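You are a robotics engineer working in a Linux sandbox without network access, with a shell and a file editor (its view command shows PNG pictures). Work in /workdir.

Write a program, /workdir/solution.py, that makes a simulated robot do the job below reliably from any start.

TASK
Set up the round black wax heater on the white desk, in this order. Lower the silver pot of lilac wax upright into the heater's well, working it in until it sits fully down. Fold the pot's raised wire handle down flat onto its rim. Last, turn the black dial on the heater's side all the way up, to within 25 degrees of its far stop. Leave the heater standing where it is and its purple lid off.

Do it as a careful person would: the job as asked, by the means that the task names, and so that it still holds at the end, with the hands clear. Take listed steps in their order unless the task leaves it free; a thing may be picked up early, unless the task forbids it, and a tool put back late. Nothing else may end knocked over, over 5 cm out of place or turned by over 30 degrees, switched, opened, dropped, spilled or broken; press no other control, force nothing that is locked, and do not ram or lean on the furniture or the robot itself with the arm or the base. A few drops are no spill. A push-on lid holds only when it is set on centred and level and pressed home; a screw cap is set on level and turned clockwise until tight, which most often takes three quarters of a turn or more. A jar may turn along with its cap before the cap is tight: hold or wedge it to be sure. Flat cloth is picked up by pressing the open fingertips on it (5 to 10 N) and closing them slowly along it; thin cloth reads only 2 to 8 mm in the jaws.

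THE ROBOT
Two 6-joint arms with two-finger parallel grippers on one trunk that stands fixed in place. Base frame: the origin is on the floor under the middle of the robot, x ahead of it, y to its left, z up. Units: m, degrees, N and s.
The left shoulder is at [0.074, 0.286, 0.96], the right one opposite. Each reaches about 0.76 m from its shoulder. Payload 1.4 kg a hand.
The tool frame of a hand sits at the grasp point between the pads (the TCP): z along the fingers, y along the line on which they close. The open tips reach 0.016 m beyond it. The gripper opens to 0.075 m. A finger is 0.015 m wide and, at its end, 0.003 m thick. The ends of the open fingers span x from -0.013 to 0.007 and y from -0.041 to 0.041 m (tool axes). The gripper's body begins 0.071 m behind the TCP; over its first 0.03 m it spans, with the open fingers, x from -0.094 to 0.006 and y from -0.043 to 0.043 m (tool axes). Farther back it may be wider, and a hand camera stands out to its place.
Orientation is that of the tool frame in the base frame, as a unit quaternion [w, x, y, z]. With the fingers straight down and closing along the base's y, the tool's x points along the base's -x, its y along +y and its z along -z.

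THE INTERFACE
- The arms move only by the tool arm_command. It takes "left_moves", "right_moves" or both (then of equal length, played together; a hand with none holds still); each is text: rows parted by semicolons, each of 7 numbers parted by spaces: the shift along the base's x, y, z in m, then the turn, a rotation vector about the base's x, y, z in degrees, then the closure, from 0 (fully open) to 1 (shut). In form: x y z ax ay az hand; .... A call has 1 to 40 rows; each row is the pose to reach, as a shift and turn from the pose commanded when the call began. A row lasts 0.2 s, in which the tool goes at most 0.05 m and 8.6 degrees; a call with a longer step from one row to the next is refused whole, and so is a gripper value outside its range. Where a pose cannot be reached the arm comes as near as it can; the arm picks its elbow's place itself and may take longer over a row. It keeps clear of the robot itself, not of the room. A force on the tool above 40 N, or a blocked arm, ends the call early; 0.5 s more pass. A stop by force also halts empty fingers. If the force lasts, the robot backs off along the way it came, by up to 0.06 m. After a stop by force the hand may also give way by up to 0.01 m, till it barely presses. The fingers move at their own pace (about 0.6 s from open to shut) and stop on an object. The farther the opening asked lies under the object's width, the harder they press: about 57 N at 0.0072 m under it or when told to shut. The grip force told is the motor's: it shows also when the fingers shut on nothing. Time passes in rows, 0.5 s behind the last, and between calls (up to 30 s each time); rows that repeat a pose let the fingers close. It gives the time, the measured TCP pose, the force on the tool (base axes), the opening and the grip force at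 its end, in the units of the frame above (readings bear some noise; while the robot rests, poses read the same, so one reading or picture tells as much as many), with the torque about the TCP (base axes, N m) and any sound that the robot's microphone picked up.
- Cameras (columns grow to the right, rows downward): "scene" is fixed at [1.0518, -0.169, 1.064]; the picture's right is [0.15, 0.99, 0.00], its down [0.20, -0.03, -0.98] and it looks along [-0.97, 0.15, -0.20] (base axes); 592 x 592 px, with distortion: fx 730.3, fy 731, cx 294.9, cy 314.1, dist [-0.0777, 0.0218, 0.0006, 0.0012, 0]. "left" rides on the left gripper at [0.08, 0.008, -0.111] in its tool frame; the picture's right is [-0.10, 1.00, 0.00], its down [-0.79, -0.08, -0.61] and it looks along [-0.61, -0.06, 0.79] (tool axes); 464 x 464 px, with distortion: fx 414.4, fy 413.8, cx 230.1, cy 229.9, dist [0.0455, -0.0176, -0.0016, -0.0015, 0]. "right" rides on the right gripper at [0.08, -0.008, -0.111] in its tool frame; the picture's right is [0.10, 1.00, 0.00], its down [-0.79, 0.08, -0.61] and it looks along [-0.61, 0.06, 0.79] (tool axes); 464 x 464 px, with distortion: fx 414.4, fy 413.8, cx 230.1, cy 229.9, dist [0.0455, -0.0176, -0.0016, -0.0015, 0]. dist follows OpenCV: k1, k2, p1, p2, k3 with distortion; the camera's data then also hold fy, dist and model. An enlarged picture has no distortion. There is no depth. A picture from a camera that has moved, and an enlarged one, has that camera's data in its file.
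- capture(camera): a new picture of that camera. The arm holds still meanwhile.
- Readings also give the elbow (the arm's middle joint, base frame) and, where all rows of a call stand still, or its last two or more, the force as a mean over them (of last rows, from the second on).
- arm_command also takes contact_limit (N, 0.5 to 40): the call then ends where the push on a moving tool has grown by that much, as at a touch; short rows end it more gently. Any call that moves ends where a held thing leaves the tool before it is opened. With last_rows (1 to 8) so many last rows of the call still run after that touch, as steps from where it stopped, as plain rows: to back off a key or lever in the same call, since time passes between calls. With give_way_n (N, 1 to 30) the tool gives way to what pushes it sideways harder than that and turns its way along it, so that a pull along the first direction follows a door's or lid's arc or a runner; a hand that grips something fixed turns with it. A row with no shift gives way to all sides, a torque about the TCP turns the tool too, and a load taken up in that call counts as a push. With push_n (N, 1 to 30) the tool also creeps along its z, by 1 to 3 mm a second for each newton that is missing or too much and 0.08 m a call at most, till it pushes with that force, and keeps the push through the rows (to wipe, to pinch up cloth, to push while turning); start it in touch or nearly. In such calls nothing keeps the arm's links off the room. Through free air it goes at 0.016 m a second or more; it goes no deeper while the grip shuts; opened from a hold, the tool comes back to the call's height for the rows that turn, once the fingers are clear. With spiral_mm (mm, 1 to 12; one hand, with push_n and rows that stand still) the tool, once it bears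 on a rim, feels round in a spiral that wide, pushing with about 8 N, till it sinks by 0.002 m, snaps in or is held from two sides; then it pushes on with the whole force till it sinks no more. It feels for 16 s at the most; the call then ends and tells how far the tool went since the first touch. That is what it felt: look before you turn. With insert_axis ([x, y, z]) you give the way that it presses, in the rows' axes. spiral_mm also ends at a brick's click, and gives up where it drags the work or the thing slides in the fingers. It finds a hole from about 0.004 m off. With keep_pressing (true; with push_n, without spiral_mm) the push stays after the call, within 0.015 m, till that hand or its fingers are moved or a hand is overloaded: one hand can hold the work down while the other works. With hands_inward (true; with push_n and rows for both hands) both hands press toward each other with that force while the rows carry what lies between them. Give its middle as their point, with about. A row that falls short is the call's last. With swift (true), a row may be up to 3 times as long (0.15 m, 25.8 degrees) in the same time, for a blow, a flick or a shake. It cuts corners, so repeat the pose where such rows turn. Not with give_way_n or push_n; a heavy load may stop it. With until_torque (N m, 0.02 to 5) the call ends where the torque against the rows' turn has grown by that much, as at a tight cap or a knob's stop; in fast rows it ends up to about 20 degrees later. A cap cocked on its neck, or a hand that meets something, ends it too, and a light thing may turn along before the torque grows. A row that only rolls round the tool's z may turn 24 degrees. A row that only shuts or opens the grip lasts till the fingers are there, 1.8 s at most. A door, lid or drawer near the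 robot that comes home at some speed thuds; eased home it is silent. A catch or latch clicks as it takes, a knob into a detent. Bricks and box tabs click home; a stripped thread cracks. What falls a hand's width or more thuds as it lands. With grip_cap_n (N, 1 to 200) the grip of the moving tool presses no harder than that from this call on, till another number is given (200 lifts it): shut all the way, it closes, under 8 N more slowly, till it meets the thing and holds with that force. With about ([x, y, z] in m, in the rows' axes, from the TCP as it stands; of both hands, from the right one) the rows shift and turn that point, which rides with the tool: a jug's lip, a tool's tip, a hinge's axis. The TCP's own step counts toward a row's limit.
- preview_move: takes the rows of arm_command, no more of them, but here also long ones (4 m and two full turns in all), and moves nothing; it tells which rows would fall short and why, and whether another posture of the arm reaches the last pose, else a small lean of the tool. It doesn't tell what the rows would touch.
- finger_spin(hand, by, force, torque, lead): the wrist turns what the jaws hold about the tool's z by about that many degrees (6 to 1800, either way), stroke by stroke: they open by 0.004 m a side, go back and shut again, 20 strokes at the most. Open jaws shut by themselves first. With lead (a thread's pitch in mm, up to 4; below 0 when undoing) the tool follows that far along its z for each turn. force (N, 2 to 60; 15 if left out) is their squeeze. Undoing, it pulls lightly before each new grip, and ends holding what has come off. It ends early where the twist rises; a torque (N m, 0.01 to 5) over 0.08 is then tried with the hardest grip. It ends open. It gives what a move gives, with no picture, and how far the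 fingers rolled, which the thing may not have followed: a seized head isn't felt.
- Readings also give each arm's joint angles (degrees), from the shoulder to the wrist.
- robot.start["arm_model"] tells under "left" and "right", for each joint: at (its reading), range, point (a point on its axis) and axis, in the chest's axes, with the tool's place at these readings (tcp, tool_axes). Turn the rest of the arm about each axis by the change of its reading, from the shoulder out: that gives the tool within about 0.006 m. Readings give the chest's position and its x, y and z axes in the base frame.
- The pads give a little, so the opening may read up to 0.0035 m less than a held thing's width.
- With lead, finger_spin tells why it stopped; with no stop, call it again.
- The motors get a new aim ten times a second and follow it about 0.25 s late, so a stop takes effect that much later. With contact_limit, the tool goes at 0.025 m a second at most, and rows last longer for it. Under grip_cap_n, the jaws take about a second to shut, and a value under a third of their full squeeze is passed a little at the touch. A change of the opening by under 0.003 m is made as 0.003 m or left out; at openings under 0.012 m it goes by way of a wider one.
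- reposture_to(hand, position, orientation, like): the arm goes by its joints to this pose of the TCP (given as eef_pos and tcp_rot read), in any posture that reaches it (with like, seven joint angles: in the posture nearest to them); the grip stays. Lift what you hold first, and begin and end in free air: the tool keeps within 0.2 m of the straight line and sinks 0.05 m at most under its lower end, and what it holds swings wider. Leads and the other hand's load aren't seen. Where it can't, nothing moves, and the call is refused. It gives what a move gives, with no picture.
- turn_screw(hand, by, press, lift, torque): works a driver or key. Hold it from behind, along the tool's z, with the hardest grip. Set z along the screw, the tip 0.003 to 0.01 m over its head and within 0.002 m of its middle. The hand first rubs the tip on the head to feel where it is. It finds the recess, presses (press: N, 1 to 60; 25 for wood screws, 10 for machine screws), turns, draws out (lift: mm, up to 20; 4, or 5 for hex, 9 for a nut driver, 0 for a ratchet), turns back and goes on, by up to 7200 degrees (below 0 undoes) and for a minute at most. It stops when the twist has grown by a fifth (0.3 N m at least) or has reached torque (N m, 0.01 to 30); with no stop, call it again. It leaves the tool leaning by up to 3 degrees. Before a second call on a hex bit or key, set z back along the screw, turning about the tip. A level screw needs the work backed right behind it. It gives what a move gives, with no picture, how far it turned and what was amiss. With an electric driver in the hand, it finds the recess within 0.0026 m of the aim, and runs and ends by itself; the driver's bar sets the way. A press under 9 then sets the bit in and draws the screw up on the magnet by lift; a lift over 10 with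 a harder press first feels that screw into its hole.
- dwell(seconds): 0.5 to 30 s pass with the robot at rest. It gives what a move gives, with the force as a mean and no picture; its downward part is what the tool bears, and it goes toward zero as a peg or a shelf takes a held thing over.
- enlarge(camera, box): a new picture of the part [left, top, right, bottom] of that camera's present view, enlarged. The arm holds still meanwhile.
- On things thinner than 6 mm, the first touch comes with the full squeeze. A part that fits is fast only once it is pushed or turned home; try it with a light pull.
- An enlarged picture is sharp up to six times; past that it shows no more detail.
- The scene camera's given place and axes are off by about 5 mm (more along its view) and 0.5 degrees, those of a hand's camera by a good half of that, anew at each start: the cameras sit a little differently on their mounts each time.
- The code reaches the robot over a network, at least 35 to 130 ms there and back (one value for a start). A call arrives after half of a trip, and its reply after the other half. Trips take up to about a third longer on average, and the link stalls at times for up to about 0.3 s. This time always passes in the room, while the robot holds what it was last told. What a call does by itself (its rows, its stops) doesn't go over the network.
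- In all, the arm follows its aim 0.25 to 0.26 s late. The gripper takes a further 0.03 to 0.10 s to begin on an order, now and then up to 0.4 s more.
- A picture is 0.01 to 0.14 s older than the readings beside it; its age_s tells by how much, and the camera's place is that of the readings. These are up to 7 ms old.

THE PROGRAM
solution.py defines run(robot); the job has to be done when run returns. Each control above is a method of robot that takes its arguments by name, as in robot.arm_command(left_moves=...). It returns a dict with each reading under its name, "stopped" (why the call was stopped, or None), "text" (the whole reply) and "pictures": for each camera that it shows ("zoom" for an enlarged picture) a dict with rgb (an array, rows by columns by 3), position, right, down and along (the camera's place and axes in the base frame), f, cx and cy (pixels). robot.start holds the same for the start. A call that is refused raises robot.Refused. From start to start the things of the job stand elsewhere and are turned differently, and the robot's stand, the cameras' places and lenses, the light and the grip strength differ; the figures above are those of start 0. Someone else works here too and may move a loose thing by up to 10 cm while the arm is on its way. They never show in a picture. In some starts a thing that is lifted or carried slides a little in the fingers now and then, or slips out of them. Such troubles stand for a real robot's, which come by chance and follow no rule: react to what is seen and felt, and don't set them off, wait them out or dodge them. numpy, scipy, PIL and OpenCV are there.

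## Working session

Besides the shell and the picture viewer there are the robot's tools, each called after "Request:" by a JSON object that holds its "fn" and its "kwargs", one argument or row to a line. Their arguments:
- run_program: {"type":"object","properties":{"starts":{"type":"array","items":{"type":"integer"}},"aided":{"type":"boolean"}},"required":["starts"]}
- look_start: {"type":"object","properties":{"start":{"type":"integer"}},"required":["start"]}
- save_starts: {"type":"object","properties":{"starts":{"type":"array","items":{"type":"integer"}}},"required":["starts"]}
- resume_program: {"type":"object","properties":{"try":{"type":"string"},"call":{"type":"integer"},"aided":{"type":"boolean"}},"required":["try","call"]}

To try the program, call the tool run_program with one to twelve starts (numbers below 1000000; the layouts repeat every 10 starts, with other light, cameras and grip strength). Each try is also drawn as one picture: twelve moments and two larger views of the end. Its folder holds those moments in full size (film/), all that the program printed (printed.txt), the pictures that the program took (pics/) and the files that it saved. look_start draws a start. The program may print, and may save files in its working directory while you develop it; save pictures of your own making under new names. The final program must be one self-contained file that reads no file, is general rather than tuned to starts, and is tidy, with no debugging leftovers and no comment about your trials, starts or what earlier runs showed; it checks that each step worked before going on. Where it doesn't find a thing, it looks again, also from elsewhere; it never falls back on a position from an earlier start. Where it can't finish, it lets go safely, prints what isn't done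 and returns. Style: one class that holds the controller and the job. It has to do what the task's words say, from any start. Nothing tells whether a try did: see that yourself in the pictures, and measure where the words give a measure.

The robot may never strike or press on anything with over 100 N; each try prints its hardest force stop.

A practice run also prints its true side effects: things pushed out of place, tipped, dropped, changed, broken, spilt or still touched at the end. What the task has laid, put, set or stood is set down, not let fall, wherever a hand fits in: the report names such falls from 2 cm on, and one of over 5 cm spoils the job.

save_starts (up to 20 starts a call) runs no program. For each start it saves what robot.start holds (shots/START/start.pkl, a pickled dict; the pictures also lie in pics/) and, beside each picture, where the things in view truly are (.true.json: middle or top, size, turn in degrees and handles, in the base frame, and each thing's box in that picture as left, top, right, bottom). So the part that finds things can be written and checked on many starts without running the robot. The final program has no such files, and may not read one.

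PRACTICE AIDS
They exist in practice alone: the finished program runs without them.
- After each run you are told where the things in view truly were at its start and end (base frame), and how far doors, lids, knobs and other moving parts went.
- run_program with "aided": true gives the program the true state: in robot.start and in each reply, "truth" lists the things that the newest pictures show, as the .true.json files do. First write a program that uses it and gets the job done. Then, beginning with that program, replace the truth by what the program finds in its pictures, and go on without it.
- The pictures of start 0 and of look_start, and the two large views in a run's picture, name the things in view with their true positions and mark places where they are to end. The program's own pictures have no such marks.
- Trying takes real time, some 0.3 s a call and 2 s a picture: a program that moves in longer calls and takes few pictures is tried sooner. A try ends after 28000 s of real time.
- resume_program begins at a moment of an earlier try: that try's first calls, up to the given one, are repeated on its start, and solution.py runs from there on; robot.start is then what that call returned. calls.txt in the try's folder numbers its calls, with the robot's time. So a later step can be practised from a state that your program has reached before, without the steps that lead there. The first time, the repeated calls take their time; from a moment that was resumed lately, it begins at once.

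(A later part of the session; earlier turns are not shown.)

```bash
cd /workdir && ls && ls runs && wc -l src/*.py && cat src/a_head.py
```

```text
__pycache__
armmodel.py
devbase.py
e1.py
e2.py
e3.py
e4.py
e5.py
kin.py
lib.py
mk.sh
mont.py
pics
runs
shots
solution.py
src
start0
t1.py
t10.py
t2.py
t3.py
t4.py
t5.py
t6.py
t7.py
t8.py
t9.py
tr.py
view
vis0.py
vis1.py
002_start3
003_start1
003_start8
004_start1
005_start8
006_start8
007_start1
007_start8
008_start10
008_start4
009_start20
009_start22
009_start23
009_start25
009_start26
009_start27
009_start29
  144 src/a_head.py
  309 src/b_vision.py
  569 src/c_job.py
   79 src/d_dev.py
 1101 total
"""Sets up the wax heater: pot into the well, wire handle folded flat, dial turned up."""
from types import SimpleNamespace

import cv2
import numpy as np
from scipy.ndimage import map_coordinates
from scipy.optimize import least_squares
from scipy.spatial.transform import Rotation

UP = np.array([0.0, 0.0, 1.0])
OTHER = {"left": "right", "right": "left"}

# Sizes of the things, in m.
MOUTH_RADIUS = 0.0543       # inner edge of the pot's rim
RIM_RADIUS = 0.0635         # its outer edge
POT_HEIGHT = 0.066
HINGE_HEIGHT = 0.003        # hinge of the handle, over the rim
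ARCH_HALF_SPAN = 0.0563
ARCH_HEIGHT = 0.059
WIRE = 0.0027
WELL_RADIUS = 0.0597        # upper edge of the well
HEATER_HEIGHT = 0.087
SEAT_HEIGHT = 0.003         # rim of the seated pot, over the heater's top
DIAL_RADIUS = 0.0149        # flat face of the dial
DIAL_OUT = 0.102            # that face, from the heater's axis
DIAL_DROP = 0.044           # its middle, under the rim of the seated pot
MARK_LENGTH = 0.011         # white bar on the face, which ends at its edge
DIAL_MAX = 120.0            # that bar at the far stop, in degrees clockwise from straight up

# Corners of the shut fingers' end, in tool axes.
TIP_CORNERS = np.array([[x, y, 0.016] for x in (-0.0085, 0.0025) for y in (-0.003, 0.003)])

# Middle and half width of the part of the desk that the arms can work on.
DESK_MIDDLE = np.array([0.5, 0.0, 0.74])
DESK_SPAN = 0.32


# ---------------------------------------------------------------- geometry

def unit(vector):
    return np.asarray(vector, float) / np.linalg.norm(vector)


def level(vector):
    """The horizontal part of a vector."""
    return vector * np.array([1.0, 1.0, 0.0])


def heading(degrees):
    return np.array([np.cos(np.radians(degrees)), np.sin(np.radians(degrees)), 0.0])


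def bearing(vector):
    return np.degrees(np.arctan2(vector[1], vector[0]))


def wrap(degrees, period=360.0):
    return (degrees + period / 2) % period - period / 2


def angle_between(a, b):
    return np.degrees(np.arctan2(np.linalg.norm(np.cross(a, b)), a @ b))


def rotation(axis, degrees):
    x, y, z = unit(axis)
    cross = np.array([[0.0, -z, y], [z, 0.0, -x], [-y, x, 0.0]])
    angle = np.radians(degrees)
    return np.eye(3) + np.sin(angle) * cross + (1 - np.cos(angle)) * cross @ cross


def turn_vector(matrix):
    return Rotation.from_matrix(matrix).as_rotvec(degrees=True)


def turn_matrix(vector):
    return Rotation.from_rotvec(vector, degrees=True).as_matrix()


def tipping(normal):
    """The least rotation that takes straight up to this normal."""
    axis = np.cross(UP, normal)
    return rotation(axis, angle_between(UP, normal)) if axis.any() else np.eye(3)


def hand_turn(azimuth, tilt):
    """Tool orientation with level jaws, the fingers leaning by tilt toward the azimuth."""
    return rotation(UP, azimuth) @ rotation([0, 1, 0], -tilt) @ np.diag([-1.0, 1.0, -1.0])


def shifted(pose, shift):
    return pose[0] + shift, pose[1]


def turned(pose, matrix, pivot):
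    return pivot + matrix @ (pose[0] - pivot), matrix @ pose[1]


def backed(pose, distance):
    """The pose drawn back along the fingers."""
    return shifted(pose, -distance * pose[1][:, 2])


# ---------------------------------------------------------------- kinematics

def read_arm(model, chest):
    limits = np.array(model["range"], float)
    live = limits[:, 1] > limits[:, 0]
    axes = np.array(model["axis"], float)[live]
    return SimpleNamespace(
        live=live, limits=limits[live], rest=np.array(model["at"], float)[live],
        points=np.array(model["point"])[live] + chest,
        axes=axes / np.linalg.norm(axes, axis=1, keepdims=True),
        tcp=np.array(model["tcp"]) + chest,
        tool=Rotation.from_matrix(np.array(model["tool_axes"]).T).as_matrix())


def forward(arm, joints):
    """The tool's pose at these joint angles, and a point and the axis of each joint."""
    turn, shift, points, axes = np.eye(3), np.zeros(3), [], []
    for point, axis, change in zip(arm.points, arm.axes, joints - arm.rest):
        points.append(turn @ point + shift)
        axes.append(turn @ axis)
        step = rotation(axis, change)
        shift = shift + turn @ (point - step @ point)
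        turn = turn @ step
    return (turn @ arm.tcp + shift, turn @ arm.tool), np.array(points), np.array(axes)


def solve(arm, pose, margin=4.0):
    """Joint angles that reach the pose and keep the margin from their limits, or None."""
    joints, lever = arm.rest.copy(), 0.2
    for _ in range(40):
        (place, turn), points, axes = forward(arm, joints)
        error = np.r_[pose[0] - place, lever * np.radians(turn_vector(pose[1] @ turn.T))]
        if np.linalg.norm(error) < 3e-4:
            return joints
        jacobian = np.vstack([np.cross(axes, place - points).T, lever * axes.T])
        step = np.degrees(np.linalg.solve(jacobian.T @ jacobian + 1e-4 * np.eye(6), jacobian.T @ error))
        step *= min(1.0, 20.0 / np.abs(step).max())
        joints = np.clip(joints + step, arm.limits[:, 0] + margin, arm.limits[:, 1] - margin)
    return None
```

```bash
cd /workdir && cat src/b_vision.py
```

```text
# ---------------------------------------------------------------- pictures

def project(picture, points):
    offset = np.asarray(points) - picture["position"]
    depth = np.maximum(offset @ picture["along"], 1e-3)
    x, y = offset @ picture["right"] / depth, offset @ picture["down"] / depth
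    if picture.get("dist") is not None:
        k1, k2, p1, p2 = picture["dist"][:4]
        r2 = np.minimum(x * x + y * y, 1.0)
        gain = 1 + k1 * r2 + k2 * r2 * r2
        x, y = (x * gain + 2 * p1 * x * y + p2 * (r2 + 2 * x * x),
                y * gain + p1 * (r2 + 2 * y * y) + 2 * p2 * x * y)
    return np.stack([picture["cx"] + picture["f"] * x,
                     picture["cy"] + picture.get("fy", picture["f"]) * y], -1)


def rays(picture, pixels):
    lens = np.array([[picture["f"], 0, picture["cx"]],
                     [0, picture.get("fy", picture["f"]), picture["cy"]], [0, 0, 1]])
    flat = cv2.undistortPoints(pixels.reshape(-1, 1, 2), lens, picture.get("dist")).reshape(-1, 2)
    way = flat[:, :1] * picture["right"] + flat[:, 1:] * picture["down"] + picture["along"]
    return way / np.linalg.norm(way, axis=1, keepdims=True)


def on_plane(picture, ways, point, normal):
    """Where rays from the camera meet a plane."""
    return picture["position"] + ways * ((point - picture["position"]) @ normal / (ways @ normal))[..., None]


def pixels_per_metre(picture, point):
    return picture["f"] / max((point - picture["position"]) @ picture["along"], 0.05)


def sample(image, pixels):
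    return map_coordinates(image, [pixels[..., 1], pixels[..., 0]], order=1, cval=np.nan)


def blur(image, sigma):
    return cv2.GaussianBlur(image.astype(np.float32), (0, 0), max(sigma, 0.6))


def lilac(rgb):
    smooth = blur(rgb, 1.5)
    red, green, blue = smooth.transpose(2, 0, 1)
    return ((red + blue) / 2 - green - 0.15 * np.abs(red - blue)) / (smooth.mean(2) + 20)


# ---------------------------------------------------------------- round openings

RING_POINTS = 160


def ring(centre, normal, radius, count=RING_POINTS):
    angles = np.linspace(0, 2 * np.pi, count, endpoint=False)
    return centre + radius * np.c_[np.cos(angles), np.sin(angles)] @ tipping(normal)[:, :2].T


def propose_circles(picture, layers, guess, normal, radius, span, depth, count):
    """Centres of circles of this radius across which the layers rise outward, best first."""
    cells = 20
    step = radius / cells
    u, v = tipping(normal)[:, :2].T
    ticks = np.arange(-span - 1.2 * radius, span + 1.2 * radius, step)
    grid = guess + ticks[None, :, None] * u + ticks[:, None, None] * v
    kx, ky = np.meshgrid(*2 * [np.arange(-cells - 3.0, cells + 4.0)])
    distance = np.hypot(kx, ky) + 1e-6
    weight = np.exp(-0.5 * (distance - cells) ** 2)
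    weight /= weight.sum() * distance
    layers = [(blur(image, 0.25 * step * pixels_per_metre(picture, guess)), soft) for image, soft in layers]
    toward = (picture["position"] - guess) / ((picture["position"] - guess) @ normal)
    near = np.hypot(ticks[None, :], ticks[:, None]) < span + 2 * step
    peaks = []
    for height in np.linspace(-depth, depth, 9):
        points = grid + height * toward
        pixels, score = project(picture, points), 0
        for image, soft in layers:
            gy, gx = np.nan_to_num(np.gradient(sample(image, pixels)))
            size = np.sqrt(gx * gx + gy * gy + soft * soft)
            score = score + cv2.filter2D(gx / size, -1, weight * kx) + cv2.filter2D(gy / size, -1, weight * ky)
        peak = near & (score >= cv2.dilate(score, np.ones((9, 9)))) & (score > 0.08)
        peaks += zip(score[peak], points[peak])
    kept = []
    for _, centre in sorted(peaks, key=lambda peak: -peak[0]):
        outline = project(picture, ring(centre, normal, radius, 8))
        apart = 0.1 * radius * pixels_per_metre(picture, centre)
        if all(np.abs(outline - other).max() > apart for _, other in kept):
            kept.append((centre, outline))
        if len(kept) == count:
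            break
    return [centre for centre, _ in kept]


def rising_edges(image, outline, reach):
    """Where the image rises most steeply outward, within reach of each point of the outline."""
    tangent = np.roll(outline, -1, 0) - np.roll(outline, 1, 0)
    outward = tangent[:, ::-1] * [1, -1] / (np.linalg.norm(tangent, axis=1, keepdims=True) + 1e-9)
    outward *= np.sign(np.sum(outward * (outline - outline.mean(0))))
    steps = np.arange(-reach, reach + 0.01, 0.5)
    slope = np.gradient(sample(image, outline[:, None] + steps[None, :, None] * outward[:, None]), 0.5, axis=1)
    seen = np.isfinite(slope).all(1)
    slope = np.nan_to_num(slope)
    best, rows = np.clip(slope.argmax(1), 1, len(steps) - 2), np.arange(len(outline))
    before, top, after = slope[rows, best - 1], slope[rows, best], slope[rows, best + 1]
    offset = steps[best] + 0.25 * (before - after) / np.minimum(before - 2 * top + after, -1e-9)
    return (outline + offset[:, None] * outward)[seen & (top > 0.4) & (top >= before) & (top >= after)]


def ring_misses(picture, ways, centre, normal, radius):
    """By how many pixels each ray misses the circle."""
    length = (centre - picture["position"]) @ normal / (ways @ normal)
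    spoke = picture["position"] + length[:, None] * ways - centre
    size = np.linalg.norm(spoke, axis=1)
    spoke /= size[:, None]
    gain = length[:, None] * (spoke - np.outer((spoke * ways).sum(1) / (ways @ normal), normal))
    return (size - radius) / np.linalg.norm(gain, axis=1) * picture["f"]


def fit_circle(picture, rough, fine, centre, normal, radius):
    """Centre and normal of the circle that lies on the edges of two images, the rough one first."""
    axes = tipping(normal)
    pixels = radius * pixels_per_metre(picture, centre)

    def circle(state):
        return state[:3], axes @ unit([state[3], state[4], 1.0])

    def misses(state, ways, slack):
        return np.r_[ring_misses(picture, ways, *circle(state), radius), 10 * slack * state[3:]]

    state = np.r_[centre, 0.0, 0.0]
    for image, share in ((rough, 0.12), (rough, 0.07), (rough, 0.04), (fine, 0.02)):
        reach = max(2.5, share * pixels)
        slack = max(0.6, reach / 5)
        edge = rising_edges(image, project(picture, ring(*circle(state), radius)), reach)
        if len(edge) < 30:
            return None
        ways = rays(picture, edge)
        state = least_squares(misses, state, args=(ways, slack), loss="cauchy", f_scale=slack,
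                              x_scale=[0.01, 0.01, 0.01, 0.1, 0.1], max_nfev=25).x
    centre, normal = circle(state)
    ways = ways[np.abs(ring_misses(picture, ways, centre, normal, radius)) < max(1.0, 0.01 * pixels)]
    spokes = on_plane(picture, ways, centre, normal) - centre
    return SimpleNamespace(centre=centre, normal=normal, spokes=spokes, eye=picture["position"])


def around(picture, image, circle, share):
    """The image at a share of the circle's radius, wherever its edge was seen."""
    return sample(image, project(picture, circle.centre + share * circle.spokes))


def best_circle(circles, guess, span, depth, least_cover):
    fitting = [circle for circle in circles if circle.cover >= least_cover
               and np.linalg.norm(level(circle.centre - guess)) < span + 3 * depth
               and abs(circle.centre[2] - guess[2]) < depth + 0.015]
    return max(fitting, key=lambda circle: circle.cover, default=None)


def find_pot(picture, guess, span, depth, normal=UP):
    """The pot's mouth, lilac inside a silver rim, within span and depth of the guess."""
    tint, green = lilac(picture["rgb"]), blur(picture["rgb"][..., 1], 0.8)
    shade, circles = np.log(green + 12), []
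    for centre in propose_circles(picture, [(shade, 0.05), (-tint, 0.015)], guess, normal,
                                  MOUTH_RADIUS, span, depth, 6 + int(30 * span)):
        circle = fit_circle(picture, 30 * (shade - 6 * tint), green, centre, normal, MOUTH_RADIUS)
        if circle:
            inside, outside = around(picture, tint, circle, 0.88), around(picture, tint, circle, 1.1)
            circle.cover = np.sum((inside > 0.035) & (inside - outside > 0.035)) / RING_POINTS
            circles.append(circle)
    return best_circle(circles, guess, span, depth, 0.42)


def find_well(picture, guess, span, depth):
    """The mouth of the empty well, deep black inside a dark top, within span and depth of the guess."""
    grey = blur(picture["rgb"].mean(2), 1.0)
    dark, circles = 0.45 * np.percentile(grey, 97), []
    for centre in propose_circles(picture, [(np.log(np.minimum(grey, dark) + 12), 0.05)], guess, UP,
                                  WELL_RADIUS, span, depth, 6 + int(30 * span)):
        circle = fit_circle(picture, 30 * np.log(grey + 12), grey, centre, UP, WELL_RADIUS)
        if circle:
            inside, outside = around(picture, grey, circle, 0.92), around(picture, grey, circle, 1.12)
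            circle.cover = np.sum((inside < 0.4 * dark) & (outside < 1.3 * dark) & (outside > inside + 3)) / RING_POINTS
            circles.append(circle)
    return best_circle(circles, guess, span, depth, 0.5)


# ---------------------------------------------------------------- wire handle

def arch_points(pot, hinges, leans):
    """Points along the wire for each hinge direction and lean (degrees from upright, toward normal x hinge)."""
    knots, along = np.linspace(0, np.pi, 13), np.radians(np.arange(10, 171, 4.0))
    span = np.interp(along, knots, np.cos(knots)) * ARCH_HALF_SPAN
    rise = np.interp(along, knots, np.sin(knots)) * ARCH_HEIGHT
    leans = np.radians(leans)[..., None]
    upward = np.sin(leans) * np.cross(pot.normal, hinges) + np.cos(leans) * pot.normal
    return (pot.centre + HINGE_HEIGHT * pot.normal
            + span[:, None] * hinges[..., None, :] + rise[:, None] * upward[..., None, :])


def ridge_maps(rgb, width):
    """How much each pixel looks like a line of this width, for twelve directions."""
    image = np.log(blur(rgb, 0.22 * width) + 15)

    def moved(source, shift):
        return cv2.warpAffine(source, np.c_[np.eye(2), shift], image.shape[1::-1], borderMode=cv2.BORDER_REPLICATE)

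    maps = []
    for direction in np.arange(0, 180, 15):
        along, across = 0.6 * width * heading(direction)[:2], 0.9 * width * heading(direction + 90)[:2]
        line = (image + moved(image, along) + moved(image, -along)) / 3
        one, two = line - moved(line, across), line - moved(line, -across)
        ridge = np.maximum(np.maximum(np.minimum(one, two), np.minimum(-one, -two)), 0).max(2)
        maps.append(blur(cv2.dilate(ridge / (ridge + 0.12), np.ones((3, 3))), 0.35 * width))
    return np.array(maps)


def find_handle(picture, pot, known_yaw=None):
    """The direction of the hinge and the lean at which the wire fits the picture best.

    The rim looks like a wire itself. So it doesn't count toward a raised handle,
    and a handle lying on it is only looked for where the hinge is known.
    """
    maps = ridge_maps(picture["rgb"], WIRE * pixels_per_metre(picture, pot.centre + 0.03 * pot.normal))

    def best(yaws, leans, raised):
        yaws, leans = np.meshgrid(yaws, leans, indexing="ij")
        hinges = np.stack([np.cos(np.radians(yaws)), np.sin(np.radians(yaws)), 0 * yaws], -1) @ tipping(pot.normal).T
        points = arch_points(pot, hinges, leans)
        pixels = project(picture, points)
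        tangent = np.gradient(pixels, axis=-2)
        direction = np.round(np.degrees(np.arctan2(tangent[..., 1], tangent[..., 0])) / 15).astype(int) % 12
        cells = np.round(pixels).astype(int)
        inside = np.clip(cells, 0, np.array(maps.shape[:0:-1]) - 1)
        score = np.where((cells == inside).all(-1), maps[direction, inside[..., 1], inside[..., 0]], 0.12)
        if raised:
            behind = np.linalg.norm(on_plane(picture, points - pot.eye, pot.centre, pot.normal) - pot.centre, axis=-1)
            score = np.where((behind > MOUTH_RADIUS - 0.002) & (behind < RIM_RADIUS + 0.002), 0.25, score)
        score = score.mean(-1)
        at = np.unravel_index(score.argmax(), score.shape)
        return SimpleNamespace(yaw=yaws[at], lean=leans[at], hinge=hinges[at], score=score[at])

    fine = np.arange(-2, 2.1, 0.5)
    rough = best(np.arange(0, 180, 1.5), np.arange(-72, 73, 1.5), True)
    handles = [best(rough.yaw + fine, rough.lean + fine, True)]
    if known_yaw is not None:
        low = np.arange(72, 93.0)
        handles.append(best(known_yaw + fine, np.r_[-low, low], False))
    return max(handles, key=lambda handle: handle.score)


# ---------------------------------------------------------------- dial

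FLAT_STEP = 0.0002


def white_bars(flat):
    """Middle, direction and length (in cells) of each bright bar as large as the dial's mark."""
    def opened(image, size):
        cells = int(size / FLAT_STEP) | 1
        return cv2.morphologyEx(image, cv2.MORPH_OPEN, cv2.getStructuringElement(cv2.MORPH_ELLIPSE, (cells, cells)))

    raised = flat - opened(flat, 0.005)
    solid = opened(raised, 0.001)
    bars = []
    for threshold in (12, 20, 32, 50, 75, 110):
        for outline in cv2.findContours((solid > threshold).astype(np.uint8), cv2.RETR_EXTERNAL, cv2.CHAIN_APPROX_NONE)[0]:
            middle, sides, angle = cv2.minAreaRect(outline)
            width, length = sorted(sides)
            if (0.75 < length * FLAT_STEP / MARK_LENGTH < 1.3 and 0.1 < width / length < 0.3
                    and cv2.contourArea(outline) > 0.65 * width * length):
                bars.append((np.array(middle), heading(angle + 90 * (sides[1] > sides[0]))[:2], length + 1))
    return bars


def face_around(slopes, middle, pointer, length):
    """Score, centre and radius (in cells) of the plain round face at whose edge this bar ends."""
    spokes = np.array([heading(bearing(pointer) + angle)[:2] for angle in range(20, 341, 5)])

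    def edge(centres, radii):
        pixels = centres[..., None, :] + radii[..., None, None] * spokes
        slope = np.abs(sample(slopes[0], pixels) * spokes[:, 0] + sample(slopes[1], pixels) * spokes[:, 1])
        return np.nan_to_num(slope / (slope + 0.6)).mean(-1)

    nominal = length * DIAL_RADIUS / MARK_LENGTH
    sideways = np.array([-pointer[1], pointer[0]])
    radii, ends, sides = np.meshgrid(nominal * np.arange(0.94, 1.061, 0.01), np.arange(-2, 2.1), np.arange(-4, 4.1))
    centres = middle + (length / 2 + ends - radii)[..., None] * pointer + sides[..., None] * sideways
    score = edge(centres, radii)
    at = np.unravel_index(score.argmax(), score.shape)
    inner = edge(centres[at], radii[at] * np.array([0.5, 0.65, 0.8])).mean()
    return score[at] - inner, centres[at], radii[at]


def find_dial(picture, guess, inward, up, span):
    """The middle of the dial's face and the angle of its mark, clockwise from up."""
    right = np.cross(inward, up)
    ticks = np.arange(-span, span, FLAT_STEP)
    grid = guess + ticks[None, :, None] * right - ticks[:, None, None] * up
    flat = sample(blur(picture["rgb"].mean(2), 0.7), project(picture, grid))
    flat = np.nan_to_num(flat).astype(np.float32)
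    slopes = np.gradient(blur(flat, 1.2))[::-1]
    faces = [(*face_around(slopes, middle, sign * way, length), middle)
             for middle, way, length in white_bars(flat) for sign in (1, -1)]
    score, centre, radius, middle = max(faces, key=lambda face: face[0], default=(0, None, None, None))
    if score < 0.15:
        return None
    seen = guess + (centre[0] * FLAT_STEP - span) * right - (centre[1] * FLAT_STEP - span) * up
    place = picture["position"] + (seen - picture["position"]) * DIAL_RADIUS / (radius * FLAT_STEP)
    return SimpleNamespace(centre=place, angle=wrap(bearing(middle - centre) + 90), score=score)
```

```bash
cd /workdir && cat src/c_job.py
```

```text
# ---------------------------------------------------------------- the job

class WaxHeaterJob:
    """Controls both arms and does the three steps.

    The arms are soft and their readings are some millimetres and degrees off, so whatever
    a hand is to touch is measured by that hand's own camera just before.
    """

    def __init__(self, robot):
        self.robot = robot
        self.readings = dict(robot.start)
        chest = np.array(robot.start["chest position"])
        self.arms = {hand: read_arm(robot.start["arm_model"][hand], chest) for hand in OTHER}
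        self.first_pictures = robot.start["pictures"]
        self.first_poses = {hand: self.pose(hand) for hand in OTHER}
        self.closure = {hand: 0.0 for hand in OTHER}
        self.well = None        # middle of the well's mouth
        self.wells = {}         # the well as each watching camera sees it
        self.worker = None      # the hand that handles the pot
        self.picked_at = None   # where that hand took the pot, as long as it holds it

    def run(self):
        steps = [("lowering the pot into the well", self.seat_pot),
                 ("folding the handle", self.fold_handle),
                 ("turning the dial up", self.turn_dial)]
        try:
            while steps:
                steps[0][1]()
                steps.pop(0)
            print("Done: the pot is seated, its handle is flat and the dial is turned up.")
        except (RuntimeError, self.robot.Refused) as trouble:
            print(f"Not done: {', '.join(name for name, _ in steps)} ({trouble}).")
        self.withdraw()

    # ------------------------------------------------------------ controller

    def call(self, control, **arguments):
        reply = getattr(self.robot, control)(**arguments)
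        self.readings.update(reply)
        return reply

    def pose(self, hand):
        w, x, y, z = self.readings[f"{hand}_tcp_rot"]
        return np.array(self.readings[f"{hand}_eef_pos"], float), Rotation.from_quat([x, y, z, w]).as_matrix()

    def opening(self, hand):
        return self.readings[f"{hand}_width"]

    def radial(self, hand, point):
        """The bearing of a point from the arm's base."""
        return bearing(point - self.arms[hand].points[0])

    def reaches(self, hand, *poses):
        return all(solve(self.arms[hand], pose) is not None for pose in poses)

    def play(self, hand, rows, **options):
        """Sends rows of shift and turn vector; tells whether they ran to their end."""
        text = "; ".join(" ".join(f"{value:.4f}" for value in (*row, self.closure[hand])) for row in rows)
        return not self.call("arm_command", **{f"{hand}_moves": text}, **options)["stopped"]

    def move(self, hand, *poses, step=0.035, turn=8.0, **options):
        """Goes straight from pose to pose, easing in and out; tells whether nothing stopped it.

        The rows start from the measured pose, so the sag of the arm stays made up for.
        """
        knots = [self.pose(hand), *poses]
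        legs = [turn_vector(b[1] @ a[1].T) for a, b in zip(knots, knots[1:])]
        marks = np.cumsum([0] + [max(np.linalg.norm(b[0] - a[0]) / step, np.linalg.norm(leg) / turn, 1e-3)
                                 for a, b, leg in zip(knots, knots[1:], legs)])
        times = np.linspace(0, 1, int(np.ceil(1.5 * marks[-1])) + 1)
        path = []
        for share in np.interp(times ** 2 * (3 - 2 * times) * marks[-1], marks, range(len(marks))):
            index = min(int(share), len(legs) - 1)
            (start, axes), end, part = knots[index], knots[index + 1][0], share - index
            path.append((start + part * (end - start), turn_matrix(part * legs[index]) @ axes))
        path.append(path[-1])
        for first in range(0, len(path) - 1, 40):
            origin, axes = path[first]
            rows = [np.r_[place - origin, turn_vector(turn @ axes.T)] for place, turn in path[first + 1:first + 41]]
            if not self.play(hand, rows, **options):
                return False
        return True

    def settle(self, hand, pose, within=0.002):
        """Takes out what the joints' friction has left of the way to a pose in free air."""
        for _ in range(3):
            if np.linalg.norm(self.pose(hand)[0] - pose[0]) < within or not self.move(hand, pose):
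                break

    def swing(self, hand, pose):
        """Goes to a pose in free air by the joints, which keeps them within their limits."""
        arm = self.arms[hand]
        start, goal = np.array(self.readings[f"{hand}_joint angles"])[arm.live], solve(arm, pose)
        if goal is None:
            raise RuntimeError(f"the {hand} arm can't reach where it has to go")
        count = int(np.abs(goal - start).max() / 8) + 1
        path = [forward(arm, joints)[0] for joints in np.linspace(start, goal, count + 1)[1:]]
        if not self.move(hand, *path) and not self.move(hand, pose):
            raise RuntimeError(f"the {hand} arm was stopped on its way")

    def grip(self, hand, closure, **options):
        self.closure[hand] = closure
        self.play(hand, np.zeros((3, 6)), **options)

    def park(self, hand):
        azimuth = 20.0 if hand == "left" else -20.0
        place = level(self.arms[hand].points[0]) + 0.25 * heading(azimuth) + (DESK_MIDDLE[2] + 0.26) * UP
        self.swing(hand, (place, hand_turn(azimuth, 0)))

    def withdraw(self):
        """Sets down whatever is still held, lets go and takes both hands clear."""
        try:
            if self.picked_at is not None:
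                self.put_back()
            for hand in OTHER:
                self.grip(hand, 0.0)
                if self.pose(hand)[0][2] < DESK_MIDDLE[2] + 0.18:
                    self.move(hand, backed(self.pose(hand), 0.08))
                self.park(hand)
        except (RuntimeError, self.robot.Refused) as trouble:
            print(f"The hands may not be clear ({trouble}).")

    # ------------------------------------------------------------ cameras

    def camera(self, name, pose=None):
        """A camera's data as it stands now, or as it would with its hand at a pose."""
        data = dict(self.first_pictures[name])
        if name in OTHER:
            (first_place, first_turn), (place, turn) = self.first_poses[name], pose or self.pose(name)
            change = turn @ first_turn.T
            data["position"] = place + change @ (data["position"] - first_place)
            data.update({axis: change @ data[axis] for axis in ("right", "down", "along")})
        return data

    def picture(self, name):
        return self.call("capture", camera=name)["pictures"][name]

    def close_up(self, name, point, size):
        """An enlarged picture that is about size metres wide around the point."""
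        data = self.camera(name)
        whole = data["rgb"].shape[0]
        half = np.clip(size * pixels_per_metre(data, point) / 2, whole / 12, whole / 2)
        u, v = np.clip(project(data, point), half, whole - half)
        box = [int(u - half), int(v - half), int(u + half), int(v + half)]
        return self.call("enlarge", camera=name, box=box)["pictures"]["zoom"]

    def look_pose(self, hand, point, azimuth, tilt, distance, above):
        """The pose from which the hand's camera sees the point so many degrees above the picture's middle."""
        turn = hand_turn(azimuth, tilt)
        data = self.camera(hand, (np.zeros(3), turn))
        ray = unit(data["along"] - np.tan(np.radians(above)) * data["down"])
        return point - distance * ray - data["position"], turn

    def look_at(self, hand, point, azimuth, tilts, distance, above):
        """Aims the hand's camera at the point, from as near to the azimuth as the arm can."""
        toward_base = wrap(self.radial(hand, point) - azimuth)
        for share in (0.0, 0.25, 0.5, 0.75, 1.0):
            for tilt in tilts:
                pose = self.look_pose(hand, point, azimuth + share * toward_base, tilt, distance, above)
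                if self.reaches(hand, pose):
                    self.swing(hand, pose)
                    return True
        return False

    def survey(self, examine, height):
        """Examines the desk with each camera, then with the hands' cameras from other places."""
        middle = DESK_MIDDLE + height * UP
        for name in ("scene", "right", "left"):
            found = examine(name, middle)
            if found:
                return found
        for hand, side in (("right", -1), ("left", 1)):
            self.park(OTHER[hand])
            for shift in ([0.1, 0.1 * side, 0], [-0.08, 0, 0], [0.15, 0.25 * side, 0]):
                point = middle + shift
                if self.look_at(hand, point, self.radial(hand, point), (10, 0, 20), 0.42, 5):
                    found = examine(hand, point)
                    if found:
                        return found
        return None

    def see_well(self, name, guess, span=0.05):
        return find_well(self.close_up(name, guess, 0.14 + 1.2 * span), guess, span, 0.025)

    def see_pot(self, name, guess, span, depth=0.025, normal=UP):
        """The pot near the guess, with the close-up that shows it."""
        picture = self.close_up(name, guess + 0.015 * UP, 0.15 + 1.2 * span)
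        pot = find_pot(picture, guess, span, depth, normal)
        if pot:
            pot.picture = picture
        return pot

    def locate_well(self):
        def examine(name, middle):
            rough = find_well(self.picture(name), middle, DESK_SPAN, 0.03)
            well = rough and self.see_well(name, rough.centre)
            if well and well.cover > 0.7 and name == "scene":
                self.wells[name] = well
            return well if well and well.cover > 0.7 else None

        well = self.survey(examine, HEATER_HEIGHT)
        if not well:
            raise RuntimeError("the heater's empty well wasn't found")
        self.well = well.centre

    def locate_pot(self):
        """The pot with its handle, wherever it stands."""
        def examine(name, middle):
            rough = find_pot(self.picture(name), middle, DESK_SPAN, 0.025)
            pot = rough and self.see_pot(name, rough.centre, 0.08)
            if pot:
                pot.handle = find_handle(pot.picture, pot)
            return pot if pot and pot.cover > 0.55 else None

        pot = self.survey(examine, POT_HEIGHT + 0.01)
        if not pot:
            raise RuntimeError("the pot wasn't found standing upright")
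        return pot

    # ------------------------------------------------------------ step 1: the pot

    def seat_pot(self):
        self.locate_well()
        for _ in range(5):
            if self.take_pot() and self.insert_pot():
                return
            if self.picked_at is not None:
                self.put_back()
            if self.is_seated(self.sight_pot(SEAT_HEIGHT * UP)):
                return
        raise RuntimeError("the pot didn't get into the well")

    def carry_path(self, hand, grasp, rise):
        """The poses that lift the pot, raise it beside the heater and bring it over the well."""
        away = level(grasp[0] - self.well)
        over = level(self.well) + (grasp[0][2] + rise) * UP
        beside = over + unit(away) * min(np.linalg.norm(away), 0.21)
        facing = bearing(grasp[1][:, 2])
        return [shifted(grasp, min(rise, 0.035) * UP),
                *[(place, rotation(UP, self.radial(hand, place) - facing) @ grasp[1]) for place in (beside, over)]]

    def plan_grasp(self, pot, rise):
        """The hand and pose that take the top of the handle with the pads flat on its arch.

        Where no arm reaches that, the jaws are set askew and turn the pot into line as they shut.
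        """
        top = pot.centre + (HINGE_HEIGHT + ARCH_HEIGHT) * pot.normal
        choices = []
        for hand in OTHER:
            radial = self.radial(hand, top)
            for askew in range(-40, 41, 10):
                off_radial = wrap(pot.handle.yaw + askew - radial, 180)
                choices += [(tilt + 1.5 * abs(askew) + 0.2 * abs(off_radial) - 15 * (hand == self.worker),
                             hand, radial + off_radial, tilt) for tilt in range(25, 71, 5)]
        for _, hand, azimuth, tilt in sorted(choices):
            turn = tipping(pot.normal) @ hand_turn(azimuth, tilt)
            grasp = top + turn @ [0.003, 0.0, 0.003], turn
            lens = self.camera(hand, grasp)["position"] - self.well
            if np.linalg.norm(level(lens)) < 0.13 and lens[2] < 0.035:
                continue
            stretched = shifted(grasp, 0.012 * heading(self.radial(hand, top)))
            loaded = [shifted(pose, 0.025 * UP) for pose in self.carry_path(hand, grasp, rise)]
            if self.reaches(hand, stretched, backed(grasp, 0.05), *loaded):
                return hand, grasp
        raise RuntimeError("neither arm reaches the pot's handle")

    def watch_well(self, hand):
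        """Posts a hand where its camera overlooks the well, out of the other arm's way."""
        azimuth = self.radial(hand, self.well) + (25 if hand == "right" else -25)
        self.look_at(hand, self.well, azimuth, (18, 12, 6, 0), 0.39, 8)

    def take_pot(self):
        """Grips the handle and brings the pot over the well; tells whether it got there."""
        pot = self.locate_pot()
        rise = self.well[2] + 0.035 - (pot.centre[2] - POT_HEIGHT)
        hand, grasp = self.plan_grasp(pot, rise)
        watcher = None
        for _ in range(5):
            self.worker = hand
            if watcher != OTHER[hand]:
                watcher = OTHER[hand]
                self.watch_well(watcher)
            self.look_at(hand, pot.centre, bearing(grasp[1][:, 2]), (30, 22, 14), 0.28, 14)
            expected, pot = pot.centre, self.see_pot(hand, pot.centre, 0.13)
            if not pot:
                return False
            pot.handle = find_handle(pot.picture, pot)
            hand, grasp = self.plan_grasp(pot, rise)
            if hand == self.worker and np.linalg.norm(pot.centre - expected) < 0.04:
                break
        else:
            return False

        if not self.move(hand, backed(grasp, 0.05), grasp, step=0.025):
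            self.release()
            return False
        self.settle(hand, grasp)
        self.grip(hand, 1.0, grip_cap_n=200)
        if not self.holds_wire():
            self.release()
            return False
        self.picked_at = grasp = self.pose(hand)
        self.wells.pop(hand, None)
        for name in ("scene", watcher):
            well = self.see_well(name, self.well)
            if well and well.cover > 0.8:
                self.wells[name] = well
        if not self.wells:
            self.locate_well()
            return False
        for pose in self.carry_path(hand, grasp, rise):
            self.move(hand, pose, step=0.02, turn=6)
            if self.holds_wire():
                self.settle(hand, pose, 0.008)
            if not self.holds_wire():
                self.release()
                return False
        return True

    def holds_wire(self):
        return 0.0006 < self.opening(self.worker) < 0.008

    def release(self):
        self.grip(self.worker, 0.0)
        self.picked_at = None
        self.move(self.worker, shifted(backed(self.pose(self.worker), 0.05), 0.03 * UP))

    def put_back(self):
        """Sets the held pot down where it was taken."""
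        hand, place = self.worker, self.picked_at
        high = max(self.pose(hand)[0][2], self.well[2] + POT_HEIGHT + ARCH_HEIGHT + 0.035)
        if self.pose(hand)[0][2] > place[0][2] + 0.01:
            path = self.carry_path(hand, place, high - place[0][2])
            self.move(hand, shifted(self.pose(hand), (high - self.pose(hand)[0][2]) * UP), *path[1::-1], step=0.02)
            self.move(hand, shifted(place, -0.02 * UP), step=0.008)
        self.release()

    def sight_pot(self, expected, span=0.02):
        """The pot's mouth as seen from the well's, each camera counting most across its view."""
        weights, offsets, normals = [], [], []
        for name, well in self.wells.items():
            frame = np.eye(3) if name == "scene" else tipping(well.normal)
            pot = self.see_pot(name, well.centre + frame @ expected, span, max(span, 0.02), frame[:, 2])
            if pot:
                ray = frame.T @ unit(pot.centre - pot.eye)
                weights.append(pot.cover ** 4 * (np.eye(3) - 0.9 * np.outer(ray, ray)))
                offsets.append(frame.T @ (pot.centre - well.centre))
                normals.append(pot.cover ** 4 * tipping(well.normal).T @ pot.normal)
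        if not weights:
            return None
        offset = np.linalg.solve(sum(weights), sum(weight @ offset for weight, offset in zip(weights, offsets)))
        normal = unit(sum(normals))
        return SimpleNamespace(mouth=offset, foot=offset - POT_HEIGHT * normal, normal=normal,
                               tilt=angle_between(normal, UP))

    @staticmethod
    def is_seated(pot):
        return bool(pot) and pot.mouth[2] < SEAT_HEIGHT + 0.0025 and pot.tilt < 2.5 and np.linalg.norm(level(pot.mouth)) < 0.008

    def nudge(self, pot, shift, span=0.015):
        """Shifts the held pot and sights it again."""
        self.move(self.worker, shifted(self.pose(self.worker), shift), step=0.008)
        return self.sight_pot(pot.mouth + shift, span) if self.holds_wire() else None

    def centre_pot(self, pot):
        """Brings the hanging pot upright, with its foot just over the middle of the well."""
        hand, tipped = self.worker, 0.0
        for _ in range(8):
            miss = np.linalg.norm(level(pot.foot))
            place, turn = self.pose(hand)
            lean = turn_vector(tipping(pot.normal)) @ turn[:, 1]
            upright = abs(lean) < 1.5 or abs(tipped + lean) > 10
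            if miss < 0.0015 and upright and 0.003 < pot.foot[2] < 0.018:
                break
            if not upright and pot.foot[2] > 0.008:
                tipped += lean
                self.move(hand, turned((place, turn), rotation(turn[:, 1], -lean), place - (POT_HEIGHT + ARCH_HEIGHT) * UP))
            pot = self.nudge(pot, (0.011 if miss < 0.008 else 0.022) * UP - pot.foot)
            if not pot:
                break
        return pot

    def lower_pot(self, pot):
        """Lowers the centred pot until it is fully down, or until it catches on the well's edge."""
        hanging = pot.tilt
        for _ in range(5):
            if pot.foot[2] < -0.012:
                break
            pot = self.nudge(pot, -level(pot.foot) - 0.014 * UP)
            if not pot or pot.tilt > hanging + 4:
                return pot
        for rock in (0.0, 0.004, 0.006, 0.006):
            if rock:
                here = self.pose(self.worker)
                self.move(self.worker, *[shifted(here, rock * heading(a)) for a in range(0, 721, 60)], here, step=0.006)
            pot.mouth, way = SEAT_HEIGHT * UP, SEAT_HEIGHT * UP - pot.mouth
            self.move(self.worker, shifted(self.pose(self.worker), way - 0.015 * UP), step=0.008)
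            pot = self.sight_pot(pot.mouth, 0.03)
            if not pot or self.is_seated(pot) or pot.tilt > 8:
                break
        return pot

    def insert_pot(self):
        """Works the held pot into the well and lets go; tells whether it sits fully down."""
        pot = self.sight_pot((POT_HEIGHT + 0.03) * UP, 0.04)
        for _ in range(3):
            pot = pot and self.centre_pot(pot)
            pot = pot and self.lower_pot(pot)
            if not pot:
                break
            if self.is_seated(pot):
                self.release()
                return self.is_seated(self.sight_pot(pot.mouth))
            pot = self.nudge(pot, (0.03 - pot.foot[2]) * UP, 0.04)
        if not self.holds_wire():
            self.release()
        return False

    # ------------------------------------------------------------ step 2: the handle

    def see_handle(self, hand, yaw):
        """The seated pot and its handle, seen along the hinge and low, where the wire stands clear of the rim."""
        self.closure[hand] = 0.0
        azimuth = self.radial(hand, self.well)
        if yaw is not None:
            azimuth += wrap(yaw - azimuth, 180)
        for aside, distance in ((0, 0.26), (20, 0.28), (-20, 0.28)):
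            self.look_at(hand, self.well, azimuth + aside, (35, 28, 20), distance, 9)
            pot = self.see_pot(hand, self.well, 0.035)
            if pot:
                pot.handle = find_handle(pot.picture, pot, yaw)
                if pot.handle.score > 0.4:
                    return pot
        raise RuntimeError("the handle of the seated pot wasn't seen")

    def push_handle(self, hand, pot, toward, lean):
        """Sweeps the handle over to this lean on one side, with the flank of the shut fingers."""
        across = np.cross(pot.normal, pot.handle.hinge)
        side = np.sign(across @ toward)
        ahead = side * across
        slant, flank = unit(ahead + pot.normal), unit(ahead - pot.normal)

        def touching(angle, turn):
            wire = pot.centre + HINGE_HEIGHT * pot.normal + ARCH_HEIGHT * (
                np.sin(np.radians(angle)) * ahead + np.cos(np.radians(angle)) * pot.normal)
            corners = TIP_CORNERS @ turn.T
            edge = corners[np.argsort(corners @ flank)[2:]].mean(0)
            return wire - np.interp(angle, [0, 90], [0.013, 0.006]) * slant - WIRE / 2 * flank - edge, turn

        for tilt in (15, 25, 5, 35):
            turn = (rotation(np.cross(pot.normal, ahead), 25) @ tipping(pot.normal)
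                    @ hand_turn(self.radial(hand, pot.centre), tilt))
            start = side * pot.handle.lean
            sweep = [touching(angle, turn) for angle in np.linspace(start, lean, 10)]
            behind = shifted(sweep[0], -0.012 * flank)
            above = shifted(behind, 0.03 * pot.normal)
            if self.reaches(hand, above, sweep[0], sweep[-1]):
                break
        else:
            raise RuntimeError("the arm doesn't reach the handle")
        overhead = (pot.centre[2] + 0.105) * UP
        self.closure[hand] = 1.0
        self.move(hand, (level(self.pose(hand)[0]) + overhead, turn), (level(behind[0]) + overhead, turn))
        self.move(hand, above, behind, step=0.015)
        self.settle(hand, behind)
        if lean >= 90:
            sweep.append(shifted(sweep[-1], -0.014 * pot.normal))
        self.move(hand, *sweep, step=0.008)
        here = self.pose(hand)
        clear = level(here[0]) + overhead, turn
        self.move(hand, shifted(here, 0.025 * pot.normal - 0.01 * ahead), clear, step=0.02)
        self.settle(hand, clear, 0.008)
        self.move(hand, shifted(self.pose(hand), -0.08 * heading(self.radial(hand, pot.centre))))

    def fold_handle(self):
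        """Nothing shows which way the handle folds: the other way it stops after some ten degrees."""
        hand = self.worker
        self.park(OTHER[hand])
        yaw, toward, trial, presses = None, None, 26, 0
        for _ in range(10):
            pot = self.see_handle(hand, yaw)
            lean, across = pot.handle.lean, np.cross(pot.normal, pot.handle.hinge)
            if abs(lean) > (86 if presses < 3 else 80):
                return
            if abs(lean) < 60 or yaw is None:
                yaw = pot.handle.yaw
            if abs(lean) > 13:
                self.push_handle(hand, pot, lean * across, 90)
                presses += 1
            else:
                toward = across if toward is None else -toward
                self.push_handle(hand, pot, toward, trial)
                trial += 2
        raise RuntimeError("the handle doesn't lie flat")

    # ------------------------------------------------------------ step 3: the dial

    def search_dial(self):
        """Looks round the heater; gives the hand that saw the dial, the dial and the way into it."""
        for hand, aside in (("right", 50), ("right", 0), ("left", -50), ("left", 0), ("right", 75), ("left", -75)):
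            self.park(OTHER[hand])
            self.closure[hand] = 0.0
            self.look_at(hand, self.well, self.radial(hand, self.well) + aside, (28, 22, 16), 0.35, 0)
            pot = self.see_pot(hand, self.well, 0.035)
            if not pot:
                continue
            middle, facing = pot.centre - DIAL_DROP * pot.normal, bearing(pot.centre - pot.eye)
            picture, dials = self.close_up(hand, middle - 0.08 * heading(facing), 0.17), []
            for azimuth in facing + np.arange(-45, 46, 15):
                inward = tipping(pot.normal) @ heading(azimuth)
                guess = middle - DIAL_OUT * inward
                dial = find_dial(picture, guess, inward, pot.normal, 0.035)
                if dial and np.linalg.norm(dial.centre - guess) < 0.03:
                    dials.append((dial, guess, inward))
            if dials:
                dial, guess, inward = max(dials, key=lambda found: found[0].score)
                ray = unit(dial.centre - pot.eye)
                dial.centre = dial.centre + ray * ((guess - dial.centre) @ inward) / (ray @ inward)
                return hand, dial, unit(level(middle - dial.centre))
        raise RuntimeError("the dial wasn't found")

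    def see_dial(self, hand, dial, inward):
        found = find_dial(self.close_up(hand, dial.centre, 0.09), dial.centre, inward, UP, 0.045)
        return found if found and np.linalg.norm(found.centre - dial.centre) < 0.035 else None

    def turn_dial(self):
        """Pinches the dial's sides from above and rolls the hand about its axis, stroke by stroke."""
        hand, dial, inward = self.search_dial()
        turn = hand_turn(bearing(inward), 35)

        def pinching(roll, clear=0.0):
            place = dial.centre + (0.011 - clear) * inward - 0.006 * UP - turn @ [-0.0085, 0.0, 0.016]
            return turned((place, turn), rotation(inward, roll), dial.centre)

        rolls = [roll for roll in range(-45, 46, 5) if self.reaches(hand, pinching(roll), pinching(roll, 0.03))]
        if len(rolls) < 4:
            raise RuntimeError("the arm doesn't reach the dial")
        first, last = rolls[0], min(rolls[-1], rolls[0] + 55)
        self.closure[hand] = 0.25
        self.swing(hand, shifted(pinching(first, 0.045), 0.04 * UP))
        idle = 0
        for _ in range(20):
            before = dial.angle
            for clear in (0.03, 0.012, 0.045):
                self.move(hand, pinching(first, clear))
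                seen = self.see_dial(hand, dial, inward)
                dial = seen or dial
                if seen and clear < 0.02:
                    break
            idle = idle + 1 if dial.angle < before + 5 else 0
            if dial.angle > DIAL_MAX - 6 or idle > 3:
                break
            self.move(hand, pinching(first), step=0.01)
            self.settle(hand, pinching(first))
            self.grip(hand, 1.0, grip_cap_n=15)
            if self.opening(hand) > 1.6 * DIAL_RADIUS:
                here, stroke = self.pose(hand), min(last - first, DIAL_MAX - dial.angle)
                pivot = dial.centre + here[0] - pinching(first)[0]
                self.move(hand, *[turned(here, rotation(inward, roll), pivot) for roll in np.linspace(0, stroke, 9)[1:]], turn=5)
            self.grip(hand, 0.25)
            self.move(hand, shifted(self.pose(hand), -0.02 * inward))
        self.move(hand, shifted(pinching(first, 0.045), 0.04 * UP))
        if dial.angle < DIAL_MAX - 15:
            raise RuntimeError("the dial didn't turn all the way")


def run(robot):
    WaxHeaterJob(robot).run()
```

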